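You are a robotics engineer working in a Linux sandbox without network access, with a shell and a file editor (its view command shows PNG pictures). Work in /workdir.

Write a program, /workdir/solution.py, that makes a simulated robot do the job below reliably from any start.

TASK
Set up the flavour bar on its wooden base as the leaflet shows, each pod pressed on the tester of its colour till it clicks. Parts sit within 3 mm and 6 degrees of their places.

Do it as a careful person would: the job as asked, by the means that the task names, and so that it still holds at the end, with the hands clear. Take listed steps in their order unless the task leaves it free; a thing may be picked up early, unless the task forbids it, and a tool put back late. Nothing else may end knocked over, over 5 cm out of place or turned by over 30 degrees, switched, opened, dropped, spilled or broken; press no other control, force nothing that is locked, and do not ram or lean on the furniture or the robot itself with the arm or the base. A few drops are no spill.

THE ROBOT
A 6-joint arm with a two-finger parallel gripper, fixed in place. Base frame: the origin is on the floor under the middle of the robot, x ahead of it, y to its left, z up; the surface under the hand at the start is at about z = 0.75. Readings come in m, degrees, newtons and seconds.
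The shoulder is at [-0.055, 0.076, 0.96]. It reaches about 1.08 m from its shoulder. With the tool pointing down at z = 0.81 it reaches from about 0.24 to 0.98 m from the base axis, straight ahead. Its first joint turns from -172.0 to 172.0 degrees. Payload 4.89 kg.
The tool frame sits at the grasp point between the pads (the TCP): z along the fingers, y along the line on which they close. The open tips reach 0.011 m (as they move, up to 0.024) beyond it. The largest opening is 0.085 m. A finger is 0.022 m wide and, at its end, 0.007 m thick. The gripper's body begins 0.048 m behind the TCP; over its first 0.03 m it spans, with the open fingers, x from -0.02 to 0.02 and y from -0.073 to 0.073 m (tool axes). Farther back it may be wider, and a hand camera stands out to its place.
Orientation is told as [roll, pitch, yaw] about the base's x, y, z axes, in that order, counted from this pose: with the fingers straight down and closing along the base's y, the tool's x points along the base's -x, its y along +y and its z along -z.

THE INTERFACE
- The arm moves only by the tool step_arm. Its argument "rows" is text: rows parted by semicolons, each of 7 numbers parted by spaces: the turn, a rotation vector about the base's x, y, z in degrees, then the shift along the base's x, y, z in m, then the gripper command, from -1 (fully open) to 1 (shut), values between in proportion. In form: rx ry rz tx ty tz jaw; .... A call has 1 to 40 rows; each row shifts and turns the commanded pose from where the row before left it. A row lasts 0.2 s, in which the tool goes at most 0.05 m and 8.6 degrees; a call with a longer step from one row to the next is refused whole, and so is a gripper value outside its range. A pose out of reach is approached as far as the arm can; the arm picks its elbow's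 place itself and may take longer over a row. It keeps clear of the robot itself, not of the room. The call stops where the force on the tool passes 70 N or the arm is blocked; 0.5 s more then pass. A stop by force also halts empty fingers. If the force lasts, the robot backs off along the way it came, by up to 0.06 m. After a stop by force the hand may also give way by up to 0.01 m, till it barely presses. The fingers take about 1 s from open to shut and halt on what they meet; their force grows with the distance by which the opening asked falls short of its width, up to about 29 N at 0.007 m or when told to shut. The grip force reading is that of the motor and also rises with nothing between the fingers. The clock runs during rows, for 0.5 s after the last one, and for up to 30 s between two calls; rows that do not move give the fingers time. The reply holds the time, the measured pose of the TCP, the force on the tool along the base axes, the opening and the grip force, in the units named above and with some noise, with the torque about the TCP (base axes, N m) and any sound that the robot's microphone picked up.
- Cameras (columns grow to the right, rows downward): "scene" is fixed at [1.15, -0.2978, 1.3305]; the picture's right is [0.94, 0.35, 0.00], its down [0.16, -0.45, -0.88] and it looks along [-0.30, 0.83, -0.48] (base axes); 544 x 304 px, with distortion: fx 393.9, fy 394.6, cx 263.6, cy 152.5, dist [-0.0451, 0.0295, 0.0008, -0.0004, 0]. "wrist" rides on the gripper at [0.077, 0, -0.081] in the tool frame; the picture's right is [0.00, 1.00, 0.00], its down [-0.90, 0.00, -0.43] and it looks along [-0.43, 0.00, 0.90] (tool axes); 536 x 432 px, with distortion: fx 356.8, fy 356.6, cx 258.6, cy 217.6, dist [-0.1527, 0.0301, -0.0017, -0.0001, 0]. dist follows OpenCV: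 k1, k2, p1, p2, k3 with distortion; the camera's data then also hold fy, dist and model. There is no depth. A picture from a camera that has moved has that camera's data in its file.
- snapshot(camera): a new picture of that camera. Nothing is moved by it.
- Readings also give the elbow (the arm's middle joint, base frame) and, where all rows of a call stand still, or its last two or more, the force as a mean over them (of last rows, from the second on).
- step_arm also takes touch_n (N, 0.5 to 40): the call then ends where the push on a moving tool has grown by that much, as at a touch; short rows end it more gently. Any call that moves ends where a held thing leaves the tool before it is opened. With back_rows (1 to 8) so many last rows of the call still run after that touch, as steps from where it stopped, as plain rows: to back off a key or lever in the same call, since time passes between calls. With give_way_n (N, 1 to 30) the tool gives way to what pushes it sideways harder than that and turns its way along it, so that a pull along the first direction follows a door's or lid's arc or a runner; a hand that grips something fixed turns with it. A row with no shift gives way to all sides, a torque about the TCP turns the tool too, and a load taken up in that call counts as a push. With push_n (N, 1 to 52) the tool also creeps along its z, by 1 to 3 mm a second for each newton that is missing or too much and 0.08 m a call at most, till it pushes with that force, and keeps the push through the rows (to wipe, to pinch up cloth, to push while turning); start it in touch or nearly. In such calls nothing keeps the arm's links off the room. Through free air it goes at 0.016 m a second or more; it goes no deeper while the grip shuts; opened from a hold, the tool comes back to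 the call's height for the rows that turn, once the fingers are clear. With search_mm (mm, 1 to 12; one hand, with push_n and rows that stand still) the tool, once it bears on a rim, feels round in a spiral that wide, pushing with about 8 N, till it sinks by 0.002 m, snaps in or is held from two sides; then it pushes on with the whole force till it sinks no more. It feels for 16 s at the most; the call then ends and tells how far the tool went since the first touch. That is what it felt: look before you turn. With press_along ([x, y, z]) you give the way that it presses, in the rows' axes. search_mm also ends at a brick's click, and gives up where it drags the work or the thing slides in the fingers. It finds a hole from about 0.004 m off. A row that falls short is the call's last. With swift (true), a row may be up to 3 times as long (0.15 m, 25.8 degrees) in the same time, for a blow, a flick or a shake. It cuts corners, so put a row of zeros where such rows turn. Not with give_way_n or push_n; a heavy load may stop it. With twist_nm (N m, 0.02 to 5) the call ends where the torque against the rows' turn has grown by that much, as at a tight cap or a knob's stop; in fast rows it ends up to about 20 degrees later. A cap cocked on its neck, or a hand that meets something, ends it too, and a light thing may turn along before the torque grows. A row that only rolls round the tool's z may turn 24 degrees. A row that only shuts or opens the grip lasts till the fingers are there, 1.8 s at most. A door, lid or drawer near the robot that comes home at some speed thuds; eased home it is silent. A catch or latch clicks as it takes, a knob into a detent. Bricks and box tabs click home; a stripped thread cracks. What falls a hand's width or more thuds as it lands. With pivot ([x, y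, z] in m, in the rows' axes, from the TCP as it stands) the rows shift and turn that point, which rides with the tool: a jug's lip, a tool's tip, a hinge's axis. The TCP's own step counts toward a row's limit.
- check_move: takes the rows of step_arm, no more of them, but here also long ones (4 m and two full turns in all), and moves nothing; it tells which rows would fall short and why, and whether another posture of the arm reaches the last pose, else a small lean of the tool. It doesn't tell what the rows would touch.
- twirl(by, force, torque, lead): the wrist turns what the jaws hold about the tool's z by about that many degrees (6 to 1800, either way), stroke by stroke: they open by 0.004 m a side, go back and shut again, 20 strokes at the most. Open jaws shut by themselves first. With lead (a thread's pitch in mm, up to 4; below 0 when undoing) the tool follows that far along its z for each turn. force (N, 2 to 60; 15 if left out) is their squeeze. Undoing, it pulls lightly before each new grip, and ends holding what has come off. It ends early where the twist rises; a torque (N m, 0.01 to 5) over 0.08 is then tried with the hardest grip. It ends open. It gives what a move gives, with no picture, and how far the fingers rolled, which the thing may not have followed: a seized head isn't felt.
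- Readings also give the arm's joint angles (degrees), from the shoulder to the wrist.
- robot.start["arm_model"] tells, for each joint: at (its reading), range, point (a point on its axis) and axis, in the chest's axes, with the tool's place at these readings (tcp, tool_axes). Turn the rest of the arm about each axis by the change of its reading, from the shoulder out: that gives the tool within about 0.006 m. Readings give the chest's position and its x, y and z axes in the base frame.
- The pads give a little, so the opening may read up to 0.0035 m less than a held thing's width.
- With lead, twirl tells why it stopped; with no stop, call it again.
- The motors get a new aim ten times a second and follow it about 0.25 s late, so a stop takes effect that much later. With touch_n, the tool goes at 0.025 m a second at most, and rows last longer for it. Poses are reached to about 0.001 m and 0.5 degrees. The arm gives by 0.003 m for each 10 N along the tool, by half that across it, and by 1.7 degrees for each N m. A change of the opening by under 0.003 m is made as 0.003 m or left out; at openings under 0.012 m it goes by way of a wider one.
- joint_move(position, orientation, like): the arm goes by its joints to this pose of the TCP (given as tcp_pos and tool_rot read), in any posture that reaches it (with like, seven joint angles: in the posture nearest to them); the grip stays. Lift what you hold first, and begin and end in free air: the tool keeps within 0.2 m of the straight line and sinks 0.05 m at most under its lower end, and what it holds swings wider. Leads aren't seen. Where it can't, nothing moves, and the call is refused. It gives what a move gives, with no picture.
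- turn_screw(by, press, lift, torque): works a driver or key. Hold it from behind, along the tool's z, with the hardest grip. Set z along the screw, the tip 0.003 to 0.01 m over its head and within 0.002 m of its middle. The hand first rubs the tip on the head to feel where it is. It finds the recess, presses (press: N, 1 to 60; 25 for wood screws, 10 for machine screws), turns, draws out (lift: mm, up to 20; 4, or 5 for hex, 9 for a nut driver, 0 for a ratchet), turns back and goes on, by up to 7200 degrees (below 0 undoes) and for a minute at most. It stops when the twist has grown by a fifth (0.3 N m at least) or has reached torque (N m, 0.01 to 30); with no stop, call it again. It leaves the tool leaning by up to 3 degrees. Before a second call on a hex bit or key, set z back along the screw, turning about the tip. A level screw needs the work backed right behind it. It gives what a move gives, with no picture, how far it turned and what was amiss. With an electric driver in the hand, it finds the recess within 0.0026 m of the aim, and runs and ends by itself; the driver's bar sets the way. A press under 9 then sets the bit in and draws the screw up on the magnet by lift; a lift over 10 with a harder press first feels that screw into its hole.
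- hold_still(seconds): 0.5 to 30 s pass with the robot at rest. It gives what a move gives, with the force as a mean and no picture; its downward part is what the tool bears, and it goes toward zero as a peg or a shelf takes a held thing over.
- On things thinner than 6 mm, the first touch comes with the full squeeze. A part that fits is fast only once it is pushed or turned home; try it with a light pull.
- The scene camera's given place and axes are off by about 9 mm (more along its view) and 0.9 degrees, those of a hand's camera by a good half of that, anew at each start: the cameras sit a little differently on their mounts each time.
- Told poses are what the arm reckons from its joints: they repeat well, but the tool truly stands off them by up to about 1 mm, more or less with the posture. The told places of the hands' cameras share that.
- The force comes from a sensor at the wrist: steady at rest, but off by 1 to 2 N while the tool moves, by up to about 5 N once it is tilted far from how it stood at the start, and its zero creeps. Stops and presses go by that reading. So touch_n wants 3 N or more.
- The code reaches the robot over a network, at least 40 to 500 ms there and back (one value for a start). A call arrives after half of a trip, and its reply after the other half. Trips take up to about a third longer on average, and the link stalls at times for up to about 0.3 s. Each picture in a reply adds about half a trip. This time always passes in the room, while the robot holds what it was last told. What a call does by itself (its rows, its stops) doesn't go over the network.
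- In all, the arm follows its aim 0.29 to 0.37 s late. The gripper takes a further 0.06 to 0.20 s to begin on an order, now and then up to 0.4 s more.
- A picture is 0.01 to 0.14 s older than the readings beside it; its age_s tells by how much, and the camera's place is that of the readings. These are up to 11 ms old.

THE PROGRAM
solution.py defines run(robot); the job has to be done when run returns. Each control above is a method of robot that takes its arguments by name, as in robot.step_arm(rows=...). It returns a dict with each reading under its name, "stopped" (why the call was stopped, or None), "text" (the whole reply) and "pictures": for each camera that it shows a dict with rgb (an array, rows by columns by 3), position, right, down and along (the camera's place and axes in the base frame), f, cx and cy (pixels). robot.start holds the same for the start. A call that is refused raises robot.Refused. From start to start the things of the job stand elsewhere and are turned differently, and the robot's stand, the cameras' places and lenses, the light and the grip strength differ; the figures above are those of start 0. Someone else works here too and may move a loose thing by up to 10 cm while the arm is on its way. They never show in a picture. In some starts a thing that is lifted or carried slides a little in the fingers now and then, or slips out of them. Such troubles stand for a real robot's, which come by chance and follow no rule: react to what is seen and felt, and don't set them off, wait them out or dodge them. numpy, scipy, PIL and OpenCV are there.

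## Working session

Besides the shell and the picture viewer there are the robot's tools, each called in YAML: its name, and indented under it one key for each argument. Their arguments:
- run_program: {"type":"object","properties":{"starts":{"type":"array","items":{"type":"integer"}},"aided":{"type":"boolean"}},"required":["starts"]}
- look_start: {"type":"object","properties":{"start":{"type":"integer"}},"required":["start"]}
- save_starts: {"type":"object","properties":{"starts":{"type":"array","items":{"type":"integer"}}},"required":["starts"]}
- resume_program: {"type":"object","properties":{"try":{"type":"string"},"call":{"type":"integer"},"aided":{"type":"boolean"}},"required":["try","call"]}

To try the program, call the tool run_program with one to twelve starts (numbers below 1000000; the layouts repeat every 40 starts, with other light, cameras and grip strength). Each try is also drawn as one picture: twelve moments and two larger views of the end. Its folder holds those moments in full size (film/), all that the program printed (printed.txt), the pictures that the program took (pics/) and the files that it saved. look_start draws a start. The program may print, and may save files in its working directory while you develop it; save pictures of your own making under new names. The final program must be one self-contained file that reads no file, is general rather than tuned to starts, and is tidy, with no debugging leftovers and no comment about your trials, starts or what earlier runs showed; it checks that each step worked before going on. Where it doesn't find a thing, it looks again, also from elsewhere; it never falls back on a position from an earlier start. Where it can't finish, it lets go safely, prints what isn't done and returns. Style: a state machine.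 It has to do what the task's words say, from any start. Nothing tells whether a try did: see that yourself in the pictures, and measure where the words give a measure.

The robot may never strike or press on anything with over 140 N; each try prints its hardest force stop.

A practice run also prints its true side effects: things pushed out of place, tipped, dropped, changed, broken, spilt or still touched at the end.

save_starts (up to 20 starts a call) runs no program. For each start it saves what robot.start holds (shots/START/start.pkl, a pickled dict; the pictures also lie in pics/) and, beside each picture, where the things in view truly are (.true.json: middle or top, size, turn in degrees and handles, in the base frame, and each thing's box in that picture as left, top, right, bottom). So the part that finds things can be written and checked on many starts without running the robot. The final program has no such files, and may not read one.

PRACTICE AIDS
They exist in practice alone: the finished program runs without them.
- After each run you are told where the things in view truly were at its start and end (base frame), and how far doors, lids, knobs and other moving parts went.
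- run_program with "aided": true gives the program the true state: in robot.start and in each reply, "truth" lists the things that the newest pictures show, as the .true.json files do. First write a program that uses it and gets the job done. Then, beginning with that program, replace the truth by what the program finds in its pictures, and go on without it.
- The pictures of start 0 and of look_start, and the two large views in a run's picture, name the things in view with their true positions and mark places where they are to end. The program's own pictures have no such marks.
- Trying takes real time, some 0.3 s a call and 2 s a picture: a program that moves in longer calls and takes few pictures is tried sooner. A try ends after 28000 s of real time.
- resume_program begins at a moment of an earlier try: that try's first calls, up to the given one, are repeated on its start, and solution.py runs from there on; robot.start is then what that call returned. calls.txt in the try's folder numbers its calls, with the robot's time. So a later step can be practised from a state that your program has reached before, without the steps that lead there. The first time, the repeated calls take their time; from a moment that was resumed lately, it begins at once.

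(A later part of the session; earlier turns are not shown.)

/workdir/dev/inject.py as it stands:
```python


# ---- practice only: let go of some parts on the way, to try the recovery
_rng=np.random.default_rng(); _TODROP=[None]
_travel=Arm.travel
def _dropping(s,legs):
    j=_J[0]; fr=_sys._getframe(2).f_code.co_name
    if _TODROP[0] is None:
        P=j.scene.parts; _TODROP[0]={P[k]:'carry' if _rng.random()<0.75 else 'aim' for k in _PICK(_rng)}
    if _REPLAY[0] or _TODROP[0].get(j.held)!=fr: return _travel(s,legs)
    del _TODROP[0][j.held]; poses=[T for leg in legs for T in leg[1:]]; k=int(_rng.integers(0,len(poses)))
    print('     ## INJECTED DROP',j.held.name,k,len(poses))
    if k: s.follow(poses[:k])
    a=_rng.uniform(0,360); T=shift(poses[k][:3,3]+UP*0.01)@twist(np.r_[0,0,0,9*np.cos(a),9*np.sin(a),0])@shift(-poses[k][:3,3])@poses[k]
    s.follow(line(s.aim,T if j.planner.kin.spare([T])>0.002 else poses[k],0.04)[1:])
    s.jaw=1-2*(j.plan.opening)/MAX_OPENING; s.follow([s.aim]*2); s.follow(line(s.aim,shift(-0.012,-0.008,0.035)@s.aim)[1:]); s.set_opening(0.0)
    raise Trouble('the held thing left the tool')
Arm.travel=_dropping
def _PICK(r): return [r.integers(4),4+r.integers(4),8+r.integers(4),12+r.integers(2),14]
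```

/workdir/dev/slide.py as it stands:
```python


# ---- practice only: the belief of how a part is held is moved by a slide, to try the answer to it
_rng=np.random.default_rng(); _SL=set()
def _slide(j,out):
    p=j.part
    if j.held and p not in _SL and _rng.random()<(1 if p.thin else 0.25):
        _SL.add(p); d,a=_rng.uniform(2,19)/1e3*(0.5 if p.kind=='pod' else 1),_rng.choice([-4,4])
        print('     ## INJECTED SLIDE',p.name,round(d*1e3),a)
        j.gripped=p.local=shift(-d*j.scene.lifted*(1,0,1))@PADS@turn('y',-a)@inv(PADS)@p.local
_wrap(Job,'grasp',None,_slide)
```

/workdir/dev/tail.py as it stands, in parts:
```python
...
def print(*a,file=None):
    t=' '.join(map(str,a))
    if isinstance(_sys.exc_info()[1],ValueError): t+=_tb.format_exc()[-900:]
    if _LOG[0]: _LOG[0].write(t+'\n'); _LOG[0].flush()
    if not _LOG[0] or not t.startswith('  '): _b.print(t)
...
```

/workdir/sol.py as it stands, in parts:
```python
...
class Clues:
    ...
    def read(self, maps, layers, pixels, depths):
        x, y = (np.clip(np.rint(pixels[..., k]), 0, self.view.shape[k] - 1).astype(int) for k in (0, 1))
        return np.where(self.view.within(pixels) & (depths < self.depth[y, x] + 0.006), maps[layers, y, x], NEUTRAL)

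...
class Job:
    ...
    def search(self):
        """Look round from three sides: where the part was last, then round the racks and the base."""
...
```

```bash
cd /workdir; cat > dev/slsum.py <<'E'
import sys,re
for d in sys.argv[1:]:
    L=open(d+'/trace.txt').read()
    for m in re.finditer(r'## INJECTED SLIDE (.*)\n',L):
        rest=L[m.end():]; e=re.search(r'\] (JUDGE|SEARCH|LOCATE)',rest); rest=rest[:e.start()] if e else rest[:3000]; out=[]
        for l in rest.split('\n'):
            k=re.search(r'\[(\d+)\] (CARRY|SOUND|INSERT|RELEASE|RECOVER)',l)
            if k: out.append(k[2][0:3]+(k[1] if k[2]=='CARRY' else ''))
            k=re.search(r'feel ([\d.]+) (\w+).*short ([-\d.]+)',l)
            if k and not(k[2]=='False' and 'INS' not in out): out.append(('' if k[1]=='4.0' else 'F')+'%.0f'%float(k[3])+('' if k[2]=='True' else 'n'))
        print(d.split('start')[1],m[1],'|',' '.join(out)[:170],e and e[1])
E
python3 dev/slsum.py runs/020_*
```

```text
16 tobacco plate 4 -4 | CAR26 SOU 12 INS 1 REL JUDGE
16 menthol plate 2 4 | CAR49 INS 11 12 12 12 -0 REL JUDGE
16 vanilla plate 2 -4 | CAR80 SOU 11 INS 1 REL JUDGE
16 cherry plate 9 -4 | CAR103 SOU 12 INS 1 REL JUDGE
16 vanilla pod 2 4 | CAR202 INS 1 REL JUDGE
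16 cherry pod 7 4 | CAR346 INS 2 REL JUDGE
16 header 16 -4 | CAR411 REC SEARCH
21 tobacco plate 15 -4 | CAR26 SOU 20 INS 11 11 11 11 13 11 11 11 13 13 13 REC CAR69 23n SOU 1n INS -2 REL LOCATE
21 menthol plate 11 4 | CAR104 SOU 6 INS 9 9 9 13 9 1 REL JUDGE
21 vanilla plate 13 -4 | CAR142 INS 24 SOU 28 INS 8 9 8 F8 F8 REC CAR167 23n SOU 11 INS 12 1 REL JUDGE
21 cherry plate 4 4 | CAR195 INS 13 10 13 16 SOU 16 INS 10 1 REL JUDGE
3 tobacco plate 18 -4 | CAR26 SOU 14 INS 1 REL JUDGE
3 menthol plate 15 -4 | CAR49 SOU 18 INS 9 10 10 13 13 10 1 REL LOCATE
3 vanilla plate 12 4 | CAR92 SOU 14 INS 1 REL JUDGE
3 cherry plate 10 4 | CAR115 SOU 21 INS 19 19 19 18 19 19 19 12 F12 F12 REC CAR152 23n SOU 18 INS 7 F7 F6 REL LOCATE
3 cherry tester 10 4 | CAR279 INS 19 19 2 REL JUDGE
3 vanilla pod 3 4 | CAR304 INS 1 REL JUDGE
3 header 15 -4 | CAR506 56 SOU 40 INS 39 38 37 37 37 37 35 F-3n REL LOCATE
52 tobacco plate 11 -4 | CAR26 INS 22 SOU 24 INS 10 10 10 13 10 13 1 REL JUDGE
52 menthol plate 18 -4 | CAR70 SOU 14 INS 1 REL JUDGE
52 vanilla plate 9 -4 | CAR93 SOU 13 INS 1 REL JUDGE
52 cherry plate 17 4 | CAR116 SOU 14 INS 11 11 1 REL JUDGE
52 tobacco tester 12 4 | CAR145 INS -0 REL JUDGE
52 menthol pod 9 -4 | CAR317 -1 REL REC SEARCH
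52 header 14 -4 | CAR489 SOU INS 12 F12 F12 REL JUDGE
54 tobacco plate 15 -4 | CAR26 SOU 6 INS 13 1 REL JUDGE
54 menthol plate 12 -4 | CAR52 SOU 7 INS 13 2 REL JUDGE
54 vanilla plate 4 4 | CAR78 SOU 6 INS 10 0 REL JUDGE
54 cherry plate 8 4 | CAR104 SOU 12 INS 1 REL JUDGE
54 tobacco tester 12 -4 | CAR127 INS -1 REL JUDGE
54 menthol tester 7 -4 | CAR146 INS 1 REL JUDGE
54 vanilla tester 6 4 | CAR165 REC SEARCH
54 menthol pod 3 4 | CAR224 INS 2 REL JUDGE
54 post 18 4 | CAR405 INS 2 REL JUDGE
54 header 5 -4 | CAR443 INS 39 38 37 37 36 F-3n REL LOCATE
8 tobacco plate 8 4 | CAR26 SOU 15 INS 13 13 12 14 14 13 2 REL JUDGE
8 menthol plate 5 -4 | CAR67 SOU 12 INS 1 REL JUDGE
8 vanilla plate 16 4 | CAR90 SOU 16 INS 1 REL JUDGE
8 cherry plate 14 4 | CAR113 SOU 13 INS 1 REL JUDGE
8 tobacco tester 8 4 | CAR136 INS 1 REL JUDGE
8 vanilla pod 2 4 | CAR280 1 REL CAR300 INS 2 REL JUDGE
8 cherry pod 8 4 | CAR350 INS 2 REL JUDGE
8 post 8 4 | CAR378 INS 1 REL JUDGE
8 post 7 4 | CAR397 INS 1 REL LOCATE
8 header 16 4 | CAR433 INS 44 SOU 44 INS 40 39 38 34 F-6n REL JUDGE
```

```bash
cd /workdir && wc -l src/*.py && cat build.sh && ls runs | tail -20
```

```text
   285 src/p1_model.py
   365 src/p2_plan.py
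   453 src/p3a_vision.py
   231 src/p3x_finder.py
   224 src/p4_scene.py
    81 src/p5_arm.py
   629 src/p6_job.py
  2268 total
#!/bin/bash
cd /workdir; cat src/p*.py > sol.py; cp sol.py solution.py
[ -n "$1" ] && cat dev/tail.py >> solution.py
[ "$1" = inject ] && cat dev/inject.py >> solution.py
[ "$1" = slide ] && cat dev/slide.py >> solution.py
exit 0
018_start5
018_start9
019_start2
019_start43
019_start45
019_start46
019_start47
019_start49
019_start50
019_start51
019_start52
019_start53
019_start54
019_start8
020_start16
020_start21
020_start3
020_start52
020_start54
020_start8
```

```bash
cd /workdir && cat src/p6_job.py
```

```text
# ------------------------------------------------------------------ the job

ORDER = ("plate", "tester", "pod", "post", "header")
MOST_TRIES = 15
MOST_SECONDS = 3000
SURVEY_BEARINGS = (35, 15, 55, -10, 80, -40)
CALIBRATION_VIEWS = (((-110, -80, -50), (0, 10, -10)), ((-30, 0), (-25, -15)),
                     ((30, 0), (25, 15, 5, -5)), ((110, 80, 50), (-15, 0, 10)))  # yaws, pitches
AROUND = (((0, -25, 25), (10, 0, -10)), ((60, 40, 20), (-10, 0, -20)), ((-60, -40, -20), (-10, 0, -20)))
PROBES = np.array([(0, 0), (1, 0), (-1, 0), (0, 1), (0, -1), (2, 0), (-2, 0),
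                   (1, 1), (-1, 1), (1, -1), (-1, -1)]) * (0.0015, 0.0012)
TOUCH = 4.0
TOUCH_GAP = 0.001  # how far the hand stands back after a touch
STOP = 4.0  # what it costs to put a part down on the way and take it anew


class Job:
    """The state machine. Each state is a method that returns the next state."""

    def __init__(self, robot):
        self.arm, self.scene = Arm(robot), Scene()
        self.planner = Planner(Kinematics(robot.start), self.scene.things)
        base, parts = self.scene.base, self.scene.parts
        self.places = {}
        for kind in ORDER:
            seats = ([(t, t.sockets[0]) for t in parts if t.kind == "tester"] if kind == "pod"
                     else [(base, s) for s in base.sockets if s.kind == kind])
            self.places.update(zip([p for p in parts if p.kind == kind], seats))
        self.done, self.clicked = set(), set()
        self.tries, self.presses, self.nudges = Counter(), Counter(), Counter()
        self.barred, self.shunned = ({part: [] for part in parts} for _ in range(2))
        self.last_seen, self.felt = {}, {}
        self.part = self.plan = self.goal = self.origin = self.gripped = self.views = self.sights = None
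        self.resume = self.survey
        self.misses, self.sounded, self.reviewed = 0, False, False

    def run(self):
        state = self.survey
        while state is not None:
            try:
                state = state()
            except (Trouble, ValueError, self.arm.robot.Refused) as trouble:
                print(f"{self.part.name if self.part else 'looking round'}: {trouble}")
                state = None if state in (self.retire, self.recover) else self.recover
        missing = [part.name for part in self.scene.parts if part not in self.done]
        print("Not done: " + ", ".join(missing) if missing else "The flavour bar is set up.")

    # ---- helpers

    @property
    def held(self):
        return self.part if self.part is not None and self.part.holder is self.scene.hand else None

    def at_home(self, part):
        return (part.holder, part.socket) == self.places[part]

    def lose(self, part):
        """Forget a part's pose, and that of what it carries, but not where to look first."""
        for thing in [t for t in self.scene.parts if t.known and t.rides_on(part)][::-1]:
            self.last_seen[thing] = thing.pose[:3, 3]
            self.done.discard(thing)
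            thing.put(None)

    def look(self):
        self.scene.hand.put(self.arm.pose)
        return self.arm.snapshot(self.scene.lens)

    def go(self, poses):
        """Go to the first of the poses to which there is a free way."""
        for pose in itertools.islice(poses, 6):
            legs = self.planner.path(self.arm.aim, pose, self.arm.opening, self.held)
            if legs is not None:
                return self.arm.travel(legs)
        raise Trouble("there is no free way")

    def look_at(self, point, distance, yaws=(0, -25, 25), pitches=(10, 0, -10, -20, -30, -40)):
        wanted = self.planner.views(point, distance, self.arm.opening, self.held, yaws, pitches)
        others = self.planner.views(point, distance, self.arm.opening, self.held, (0, -40, 40), range(10, -60, -10))
        self.go(itertools.chain(itertools.islice(wanted, 3), others))
        return self.look()

    def find_holder(self, holder):
        """Look at the base or a rack, from farther and from the sides if it has been moved."""
        for distance, yaws in ((0.28, (0, -25, 25)), (0.42, (0, -25, 25)), (0.35, (50, 25)), (0.35, (-50, -25))):
            view = self.look_at(holder.pose[:3, 3], distance, yaws)
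            if self.scene.track(view, holder):
                return view
        raise Trouble(f"the {holder.name} is not to be seen")

    def find_room(self):
        """A bare spot of the table in front of the base."""
        centre = self.scene.base.pose[:3, 3] * (1, 1, 0)
        centre = centre - 0.24 * unit(centre) + UP * TABLE_Z
        for yaws, pitches in AROUND:
            spot, room = bare_spot(self.look_at(centre, 0.4, yaws, pitches), self.scene.things, centre)
            if room > min(self.part.size.max() / 2 + 0.03, 0.08):
                return spot
        raise Trouble("there is no room on the table")

    def homes(self, part):
        """The part's place on the bar; turned round, or leaning for the sake of reach, at a cost."""
        holder, socket = self.places[part]
        seat = part.seat(socket)
        goals = []
        for flip in (0, 180):
            cost = 0.0 if not flip or part.kind in ("pod", "post") else 3.0
            goals.append(Goal(holder, socket, seat @ turn("z", flip), socket.depth, cost))
            if part.kind == "header":
                depth = 0.016
                foot = shift(0, 0, depth / 2 - part.size[2] / 2)
                goals += [Goal(holder, socket, seat @ shift(0, 0, socket.depth - depth) @ foot @ turn("x", lean)
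                               @ inv(foot) @ turn("z", flip), depth, cost + 2.0) for lean in (-3, 3)]
        return goals

    def rack_stops(self, part):
        """The free sockets of the racks in which a loose part can be stood, to be taken from above."""
        free = self.scene.free_sockets(part.kind, self.scene.racks) if part.socket is None else []
        return [Goal(rack, socket, part.seat(socket) @ turn("z", flip), socket.depth, STOP)
                for rack, socket in free for flip in (0, 180)]

    def other_stops(self, part, spot):
        """The ways to put a part down so that it can be taken on, mostly on a spot of the table."""
        before, stops, goals = part.pose, [], []

        def on_table(R, cost):
            return Goal(None, None, shift(spot - UP * part.lowest(R)) @ R, 0.0, cost)

        on_edge = abs(before[2, 0]) > 0.7 and not part.thin
        for yaw in heading(spot) + np.arange(0, 360, 45):
            stops.append(on_table(turn("z", yaw) @ turn("x", 90) @ turn("z", 90 * on_edge), STOP))
            if not part.thin:
                stops.append(on_table(turn("z", yaw), 2 * STOP))
        if part.kind == "header":  # on its end in its slot
            for (rack, slot), x, end in itertools.product(
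                    self.scene.free_sockets("header", self.scene.racks), (-0.05, 0.05), (-90, 90)):
                local = shift(slot.x + x, slot.y, part.size[0] / 2 - slot.depth) @ turn("y", end)
                stops.append(Goal(rack, None, local, slot.depth, STOP))
        for stop in stops:
            part.pose = stop.pose
            onward = self.planner.plan(part, self.homes(part) + self.rack_stops(part))
            if onward is not None:
                goals += [stop._replace(local=stop.local @ turn("z", flip), cost=stop.cost + onward.cost) for flip in (0, 180)]
        part.pose = before
        face = before[:3, 1] * np.sign(before[2, 1])  # as a last resort: aslant, to settle by itself
        aslant = turn(unit(np.cross(face, UP + 1e-6)), max(0.0, tilt_of(face) - 40)) @ shift(-before[:3, 3]) @ before
        return goals + [on_table(turn("z", yaw) @ aslant, 8 * STOP) for yaw in range(0, 360, 30)]

    def target(self):
        """The pose at which the held part is to end; the header goes by the posts as they stand."""
        base = self.scene.base
        posts = sorted((t for t in self.scene.riders(base) if t.kind == "post"), key=lambda t: t.socket.x)
        if self.part.kind != "header" or self.goal.holder is not base:
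            return self.goal.pose
        left, right = (apply(t.local, UP * t.size[2] / 2) for t in posts)
        mouth = shift(self.goal.socket.x, self.goal.socket.y, self.goal.socket.z)
        return base.pose @ shift((left + right) / 2) @ turn("z", heading(right - left)) @ inv(mouth) @ self.goal.local

    def way_in(self):
        """The tool's pose with the held part at its goal, and the direction from which it comes."""
        T = self.target()
        return T @ inv(self.part.local), way_up(T)

    def short(self):
        """How far the held part still is from its goal."""
        home, axis = self.way_in()
        return axis @ (self.arm.pose[:3, 3] - home[:3, 3])

    def rest_on_rim(self):
        """The held part has touched the rim of its goal, which tells how far down it hangs in the fingers."""
        self.scene.hand.put(self.arm.pose)
        rim = self.part.lowest(self.target()) + self.goal.depth + TOUCH_GAP
        self.part.pose = shift(UP * (rim - self.part.lowest())) @ self.part.pose

    @property
    def slipped(self):
        return self.arm.opening < 0.4 * self.plan.grasp.width

    def check_grip(self):
        if self.slipped:
            raise Trouble("it has slipped out of the fingers")

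    # ---- states: looking round

    def survey(self):
        holders = [self.scene.base] + self.scene.racks
        for bearing in SURVEY_BEARINGS:
            point = apply(turn("z", bearing), (0.8, 0, TABLE_Z))
            view = self.look_at(point, 0.48 + 0.04 * (self.tries[None] % 3))
            for holder in holders:
                if not holder.known:
                    self.scene.discover(view, holder, point, 0.42)
            if all(holder.known for holder in holders):
                self.resume = self.calibrate
                return self.calibrate
        raise Trouble("the base and the racks were not all found")

    def calibrate(self):
        scene, base = self.scene, self.scene.base
        views, poses = [], []
        for distance, yaws, pitches in [(0.4, (0, -25, 25), (10, 0, -10))] + [(0.24, *v) for v in CALIBRATION_VIEWS]:
            view = self.look_at(base.pose[:3, 3], distance + 0.01 * self.tries[None], yaws, pitches)
            if not scene.refine([view], base, GUESSED) and not scene.discover(view, base, base.pose[:2, 3], 0.13):
                base.put(None)
                self.resume = self.survey
                raise Trouble("the base is not where it was seen")
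            views.append(view)
            poses.append(base.pose)
        poses = calibrate(views, poses, base, scene.things)
        if max(apart(T, base.pose)[0] for T in poses) > 0.002:
            scene.lens.mount = np.zeros(6)
            base.pose = poses[-1]
            raise Trouble("the views of the base do not agree")
        self.resume = self.take_stock
        return self.take_stock

    def take_stock(self):
        for rack in self.scene.racks:
            try:
                self.scene.take_stock(self.find_holder(rack), rack)
            except Trouble:
                rack.put(None)
                self.resume = self.survey
                raise
        self.resume = self.next_part
        return self.next_part

    # ---- states: finding a part

    def next_part(self):
        def ready(part):
            if part.kind == "header":
                return all(p in self.done for p in self.scene.parts if p.kind == "post")
            return part.kind != "pod" or self.places[part][0] in self.done

        left = [p for p in self.scene.parts if p not in self.done and self.tries[p] < MOST_TRIES and ready(p)]
        self.part = min(left, key=lambda p: (ORDER.index(p.kind), self.tries[p] // 3, p.socket is None), default=None)
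        if self.arm.reply["clock"] > MOST_SECONDS:
            return self.retire
        if self.part is None:
            return self.review
        return self.locate if self.part.socket else self.inspect if self.part.known else self.search

    def locate(self):
        """Make sure of a part that should stand in a socket."""
        part = self.part
        view = self.find_holder(part.root)
        for closer in AROUND[1:] + (None,):
            if self.scene.refine_socketed([view], part, self.at_home(part)):
                return self.judge if self.at_home(part) else self.choose_grasp
            if closer:
                view = self.look_at(part.pose[:3, 3], 0.18 + part.size.max(), *closer)
        self.lose(part)
        raise Trouble("it is not in its socket")

    def search(self):
        """Look round from three sides: where the part was last, then round the racks and the base."""
        part, scene = self.part, self.scene
        points = [self.last_seen[part]] if part in self.last_seen else []
        points += [holder.pose[:3, 3] for holder in scene.racks + [scene.base]]
        wider = 0.04 * (self.tries[part] % 3)
        for point in points:
            point = np.r_[point[:2], TABLE_Z + 0.4 * part.size[2]]
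            views = [self.look_at(point, 0.31 + wider + 0.4 * part.size.max(), *side) for side in AROUND]
            for holder in scene.racks + [scene.base]:
                for view in [v for v in views if v.within(v.project(holder.pose[:3, 3]), 120)][:1]:
                    scene.track(view, holder)
            for other in scene.parts:
                if not other.known and other.kind == part.kind:
                    scene.seek(views, other, self.shunned[other])
            if part.known:
                return self.inspect if part.socket is None else self.locate
        self.shunned[part].clear()
        self.tries[part] += 2
        raise Trouble("it is not to be seen")

    def inspect(self):
        """Measure a loose part from near by; the last look is at the side that bears its marks."""
        part, scene, before = self.part, self.scene, self.part.pose
        centre, distance = before[:3, 3], 0.14 + part.size.max()
        swing = 15 * (self.tries[part] % 3 == 2)
        views = self.sights = [self.look_at(centre, distance, (25 - swing, 0), (20 - swing, 10, 0, -10)),
                               self.look_at(centre, distance, (-50 - swing, -25), (-10, -20))]
        result = scene.measure(views, part)[0]
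        if result.score < 0.8 or part.kind in MARKS:
            face = part.pose[:3, MARKS.get(part.kind, (1,))[0]]
            yaw = (heading(face) - heading(centre) + 90) % 180 - 90 if abs(face[2]) < 0.7 else 70
            views.append(self.look_at(centre, distance, (yaw, 0.7 * yaw, 0.4 * yaw), (-20, -30, -10)))
            result = scene.measure(views, part)[0]
        if result.score < 0.75 and scene.seek(views, part, self.shunned[part]):
            if part.socket is not None:
                return self.locate
            result = scene.measure(views, part)[0]
        if not part.known or result.score < SURE + 0.08 * (part.kind == "post"):
            self.shunned[part].append(before)
            self.last_seen.setdefault(part, centre)
            part.put(None)
< truncated lines 297-311 >
...n't be stood up as it lies: plan to lay it better first."""
        part = self.part
        self.plan = self.planner.plan(part, self.other_stops(part, self.find_room()), self.barred[part])
        return self.nudge if self.plan is None else self.approach

    def nudge(self):
        """Shift a loose part out from its neighbours with the fingertips, in another way each time."""
        part, arm, count = self.part, self.arm, self.nudges[self.part]
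        self.barred[part].clear()
        kinds = self.planner.nudges(part)
        if not kinds:
            self.shunned[part].append(part.pose)
            self.lose(part)
            raise Trouble("there is no room to take it")
        ways = kinds[count // 2 % len(kinds)]
        tool, travel, pressing = ways[2 * count % len(ways) if count > 2 else 0]
        self.nudges[part] += 1
        above = shift(UP * self.planner.stand_off(part, part.pose, tool, 0.0)) @ tool
        arm.set_opening(0.0)
        self.go([above])
        if not self.scene.still_there(self.look(), part, self.sights):
            raise Trouble("it is no longer where it was")
        arm.feel(shift(UP * -0.006 * pressing) @ tool, TOUCH)
        if pressing:
            arm.push([arm.aim] * 4 + line(arm.aim, shift(travel) @ arm.aim, 0.003), 5.0, -UP)
        else:
            arm.feel(shift(travel) @ arm.aim, TOUCH + 1)
            arm.glide(shift(-0.004 * unit(travel)) @ arm.aim)
        arm.glide(shift(UP * (above[2, 3] - arm.aim[2, 3])) @ arm.aim)
        self.tries[part] += 1
        self.lose(part)
        return self.next_part

    def approach(self):
        part, plan, scene = self.part, self.plan, self.scene
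        before = part.pose
        tool = leaning(part, plan.grasp.lean) @ plan.grasp.local
        self.arm.set_opening(plan.opening)
        self.go([shift(way_out(tool) * self.planner.stand_off(part, before, tool, plan.opening)) @ tool])
        views = [self.look()]
        if part.socket is not None:
            seen = scene.confirm(views[0], part.root) and scene.refine_socketed(views, part)
        else:
            seen = scene.still_there(views[0], part, self.sights)
        if not seen and part.socket is None:
            self.barred[part].append(plan.grasp)
            self.lose(part)
        if not seen or not np.less(apart(before, part.pose), (0.004, 6)).all():
            raise Trouble("it is no longer where it was")
        return self.grasp

    def grasp(self):
        part, grasp, arm = self.part, self.plan.grasp, self.arm
        tool = leaning(part, grasp.lean) @ grasp.local
        out = way_out(tool)
        arm.glide(shift(out * (out @ (arm.aim[:3, 3] - tool[:3, 3]) - STAND_OFF / 2)) @ tool)
        flat = lies_flat(part)  # then the fingertips have to be right down on what it lies on
        touched = arm.feel(shift(-0.008 * flat * UP) @ tool, TOUCH + 1)
        if touched and out @ (arm.pose[:3, 3] - tool[:3, 3]) > 0.0035:
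            self.barred[part].append(grasp)
            raise Trouble("the fingers met something")
        if touched and flat:
            arm.follow([shift(-0.0012 * UP) @ arm.aim])
        arm.set_opening(0.0)
        if flat:
            arm.aim = arm.pose
        if not max(0.0015, grasp.width - 0.0036) < arm.opening < grasp.width + 0.002:
            self.barred[part].append(grasp)
            if part.socket is None and self.slipped:
                self.shunned[part].append(part.pose)
                self.lose(part)
            arm.set_opening(self.plan.opening)
            raise Trouble("the fingers did not close on it")
        depth = part.socket.depth if part.socket else 0.0
        axis = way_up(tool @ inv(grasp.local))
        self.origin = Goal(part.holder, part.socket, part.local, depth, 20.0)
        self.misses = self.presses[part] = 0
        self.felt.pop(part, None)
        self.shunned[part].clear()
        short = untwist(inv(arm.aim) @ tool) * (1, 0, 1, 0, 1, 0)
        self.scene.hand.put(arm.aim)
        self.scene.lifted = -arm.aim[2, :3]
        part.put(twist(short) @ inv(grasp.local), self.scene.hand)
        self.gripped = part.local
        arm.glide(shift(axis * (depth + HOVER + 0.004)) @ arm.aim, 0.006)
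        return self.carry

    # ---- states: setting a part

    def carry(self):
        part, planner = self.part, self.planner
        self.check_grip()
        goals = [self.origin]
        if self.misses < 3:
            goals = [self.plan.goal] + self.homes(part) + goals
        grasp = self.plan.grasp._replace(local=inv(part.local))
        obstacles = planner.obstacles([part])
        self.goal = next((g for g in goals if planner.handling(
            part, g.pose, grasp, self.plan.opening, g.depth, obstacles)[0] > -0.001), self.origin)
        self.views, self.sounded = [], False
        if self.goal.holder is not None:
            home, axis = self.way_in()
            inward = -unit(np.r_[home[:2, 3], 0])
            lookouts = [shift(axis * (self.goal.depth + HOVER + rise) + inward * back) @ home
                        for rise, back in ((0.07, 0), (0.07, 0.03), (0.04, 0.02), (0.05, 0.06), (0.02, 0.03), (0, 0))]
            lookouts = [T for T in lookouts if planner.kin.spare([T]) > 0.001]
            self.go(sorted(lookouts, key=lambda T: planner.gap(
                [T], self.arm.opening, obstacles, part.solids(part.local)) < 0.01))
            self.check_grip()
            self.views = [self.look()]
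            root = self.goal.holder.root
            before = root.pose
            if not self.scene.refine_held(self.views[0], part, self.misses > 0):
                return self.set_down
            if not self.scene.confirm(self.views[0], root):
                self.find_holder(root)
            if apart(before, root.pose)[0] > 0.01:
                raise Trouble(f"the {root.name} has been moved")
        return self.aim

    def aim(self):
        part, goal, scene = self.part, self.goal, self.scene
        for _ in range(4):
            home, axis = self.way_in()
            hover = shift(axis * (goal.depth + HOVER)) @ home
            higher = shift(axis * 0.016) @ hover  # the last bit is felt, as the part may hang lower than it looks
            if self.short() > goal.depth + HOVER + 0.016 and self.planner.kin.spare([higher]) > 0.001:
                self.go([higher, hover])
                if self.arm.feel(hover, TOUCH):
                    self.check_grip()
                    self.rest_on_rim()
                    self.arm.glide(shift(axis * HOVER) @ self.arm.aim)
            else:
                self.go([hover])
            self.check_grip()
            view = self.look()
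            if not scene.refine_held(view, part, self.misses > 0):
                return self.set_down
            if goal.holder is not None:
                if not scene.confirm(view, goal.holder.root) and self.misses == 0:
                    raise Trouble(f"the {goal.holder.root.name} is no longer where it was")
                for support in scene.riders(goal.holder.root):
                    if support is goal.holder or (support.kind, part.kind) == ("post", "header"):
                        scene.refine_socketed(self.views + [view], support)
            if np.less(apart(home, self.way_in()[0]), (0.002, 1.5)).all():
                break
        slid = part.thin and apart(part.local, self.gripped)[0] > 0.0025
        return self.lay if not goal.depth else self.sound if slid or self.misses else self.insert

    def sound(self):
        """The part may have slid: touch the rim beside its socket with it, and see how it has swung."""
        arm, depth = self.arm, self.goal.depth
        self.sounded = True
        home, axis = self.way_in()
        beside = shift(0.0045 * unit(np.cross(axis, np.cross(home[:3, 1], axis)))) @ home
        arm.glide(shift(axis * max(self.short(), depth + HOVER - 0.003)) @ beside)
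        touched = arm.feel(shift(axis * (depth - 0.01)) @ beside, TOUCH)
        self.check_grip()
        if touched:
            self.rest_on_rim()
            self.scene.refine([self.look()], self.part, SWUNG, arm.pose @ PADS, SURE)
            self.rest_on_rim()
        arm.glide(shift(axis * (depth + HOVER - self.short())) @ arm.aim)
        return self.insert

    def lay(self):
        self.arm.feel(shift(-0.008 * UP) @ self.way_in()[0], TOUCH)
        self.check_grip()
        return self.release

    def insert(self):
        """Feel the part into its socket; where it meets the rim, try a little to each side."""
        arm, depth = self.arm, self.goal.depth
        home, axis = self.way_in()
        across = unit(home[:3, 1] - axis * (axis @ home[:3, 1]))
        beyond = 0.0 if self.goal.socket and depth < self.goal.socket.depth else 0.006
        rim, clear = depth, depth + HOVER - 0.003
        arm.heard = ""
        for a, b in PROBES:
            aside = a * np.cross(across, axis) + b * across
            arm.glide(shift(aside + axis * clear) @ home)
            end = shift(aside - axis * beyond) @ home
            touched = arm.feel(end, TOUCH)
            self.check_grip()
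            if self.short() < rim - min(0.0035, 0.4 * depth):
                break
            rim, clear = max(depth, self.short() - TOUCH_GAP), self.short() + 0.005
            arm.glide(shift(axis * 0.005) @ arm.aim)
            if rim > depth + 0.002 and not self.sounded:
                return self.sound
        else:
            raise Trouble("it does not go in")
        for force in (8.0, 14.0):
            if touched and self.short() > rim - depth + 0.003:
                touched = arm.feel(end, force)
        if self.short() > 0.005:
            self.scene.refine_held(self.look(), self.part, True)
            astray = np.linalg.norm(np.cross(axis, (arm.pose @ self.part.local @ inv(self.target()))[:3, :3] @ axis))
            if self.short() > max(0.005, depth - 0.007) or astray > 0.06:
                arm.glide(shift(axis * (depth + HOVER - self.short())) @ arm.aim, 0.006)
                raise Trouble("it sticks on the way in")
        return self.release

    def release(self):
        part, goal, arm = self.part, self.goal, self.arm
        pose = arm.aim @ part.local
        arm.set_opening(self.plan.opening)
        self.reviewed = False
        self.last_seen[part] = pose[:3, 3]
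        part.put(*((goal.local, goal.holder, goal.socket) if goal.socket else (pose,)))
        if "snap" in arm.heard and self.at_home(part):
            self.clicked.add(part)
        away = self.planner.stand_off(part, pose, arm.aim, self.plan.opening)
        arm.glide(shift(way_out(arm.aim) * away) @ arm.aim, 0.008)
        if not self.at_home(part):
            self.tries[part] += 1
            self.barred[part].clear()
            return self.next_part
        return self.check

    def check(self):
        views = [self.look()]
        self.scene.confirm(views[0], self.scene.base)
        return self.judge if self.scene.refine_socketed(views, self.part, released=True) else self.locate

    def judge(self):
        part = self.part
        proud = self.felt.get(part, part.local[2, 3] - part.seat(part.socket)[2, 3])
        silent = part.kind == "pod" and part not in self.clicked
        if (silent or proud > 0.002) and self.presses[part] < 2:
            return self.press
        if proud > 0.003:
            self.tries[part] += 1
            return self.choose_grasp if self.tries[part] < MOST_TRIES else self.next_part
        self.done.add(part)
        return self.next_part

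    def press(self):
        """Push the part home with the shut fingertips, a pod till it clicks, and feel how high it stands."""
        part, arm = self.part, self.arm
        self.presses[part] += 1
        axis = part.holder.pose[:3, 2]
        top = apply(part.pose, UP * part.size[2] / 2)
        proud = part.local[2, 3] - part.seat(part.socket)[2, 3]
        tool = self.planner.pushing(part, top, axis, -0.004 * axis)
        if tool is None:
            raise Trouble("its top can't be reached")
        arm.set_opening(0.0)
        self.go([shift(axis * STAND_OFF) @ tool])
        arm.heard = ""
        end = shift(-(0.008 + max(proud, 0)) * axis) @ tool
        if not arm.feel(end, TOUCH):
            raise Trouble("the fingertips missed it")
        for force in (15.0, 28.0, 40.0, 52.0) if part.kind == "pod" else (8.0 * self.presses[part],):
            arm.push([arm.aim] * 8, force, -axis)
            if "snap" in arm.heard:
                self.clicked.add(part)
                break
        arm.glide(shift(axis * (0.008 + 0.0006 * force)) @ arm.aim)
        arm.feel(end, TOUCH)
        self.felt[part] = proud + axis @ (arm.pose[:3, 3] - tool[:3, 3]) - TOUCH_GAP
        arm.glide(shift(axis * STAND_OFF) @ tool)
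        return self.check

    # ---- states: trouble and the end

    def recover(self):
        """Back away, with the part if it is still in the fingers, and take up the job again."""
        part, arm = self.part, self.arm
        self.tries[part] += 1
        self.misses += 1
        self.scene.hand.put(arm.pose)
        out = UP if self.held else way_out(arm.aim)
        for rise in (0.05, 0.03, 0.015):
            if self.planner.kin.spare([shift(out * rise) @ arm.aim]) > 0:
                arm.follow(line(arm.aim, shift(out * rise) @ arm.aim)[1:])
                break
        if self.held and self.slipped:
            self.lose(part)
            return self.search
        if self.held:
            return self.carry if self.misses < 6 else self.set_down
        if part is None and self.tries[None] >= MOST_TRIES:
            return self.retire
        return self.resume

    def set_down(self):
        """Lower the part over bare table, or where it is if that fails, till it touches, and let go."""
        part, arm = self.part, self.arm
        if self.misses < 8:
            spot = self.find_room()
            self.go(shift(spot + UP * rise - T[:3, 3]) @ T for rise in (0.2, 0.26)
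                    for T in (arm.aim, turn("z", heading(spot)) @ DOWN_TOOL))
        self.scene.hand.put(arm.pose)
        arm.feel(shift(UP * (TABLE_Z - part.lowest() - 0.01)) @ arm.aim, TOUCH)
        self.lose(part)
        arm.set_opening(self.plan.opening)
        raise Trouble("it was set down")

    def review(self):
        """Look over the whole bar once more, and go back to what is not seen in its place."""
        scene = self.scene
        if self.reviewed:
            return self.retire
        self.reviewed = True
        self.find_holder(scene.base)
        centre = scene.base.pose[:3, 3] + UP * 0.06
        views = [self.look_at(centre, 0.3, yaws, (-20, -10, -30)) for yaws in ((45, 25), (-45, -25))]
        self.done = {part for part in self.done
                     if any(scene.refine_socketed([view], part, released=True) for view in views)}
        return self.next_part

    def retire(self):
        if self.scene.base.known:
            self.look_at(self.scene.base.pose[:3, 3], 0.4)


def run(robot):
    Job(robot).run()
```

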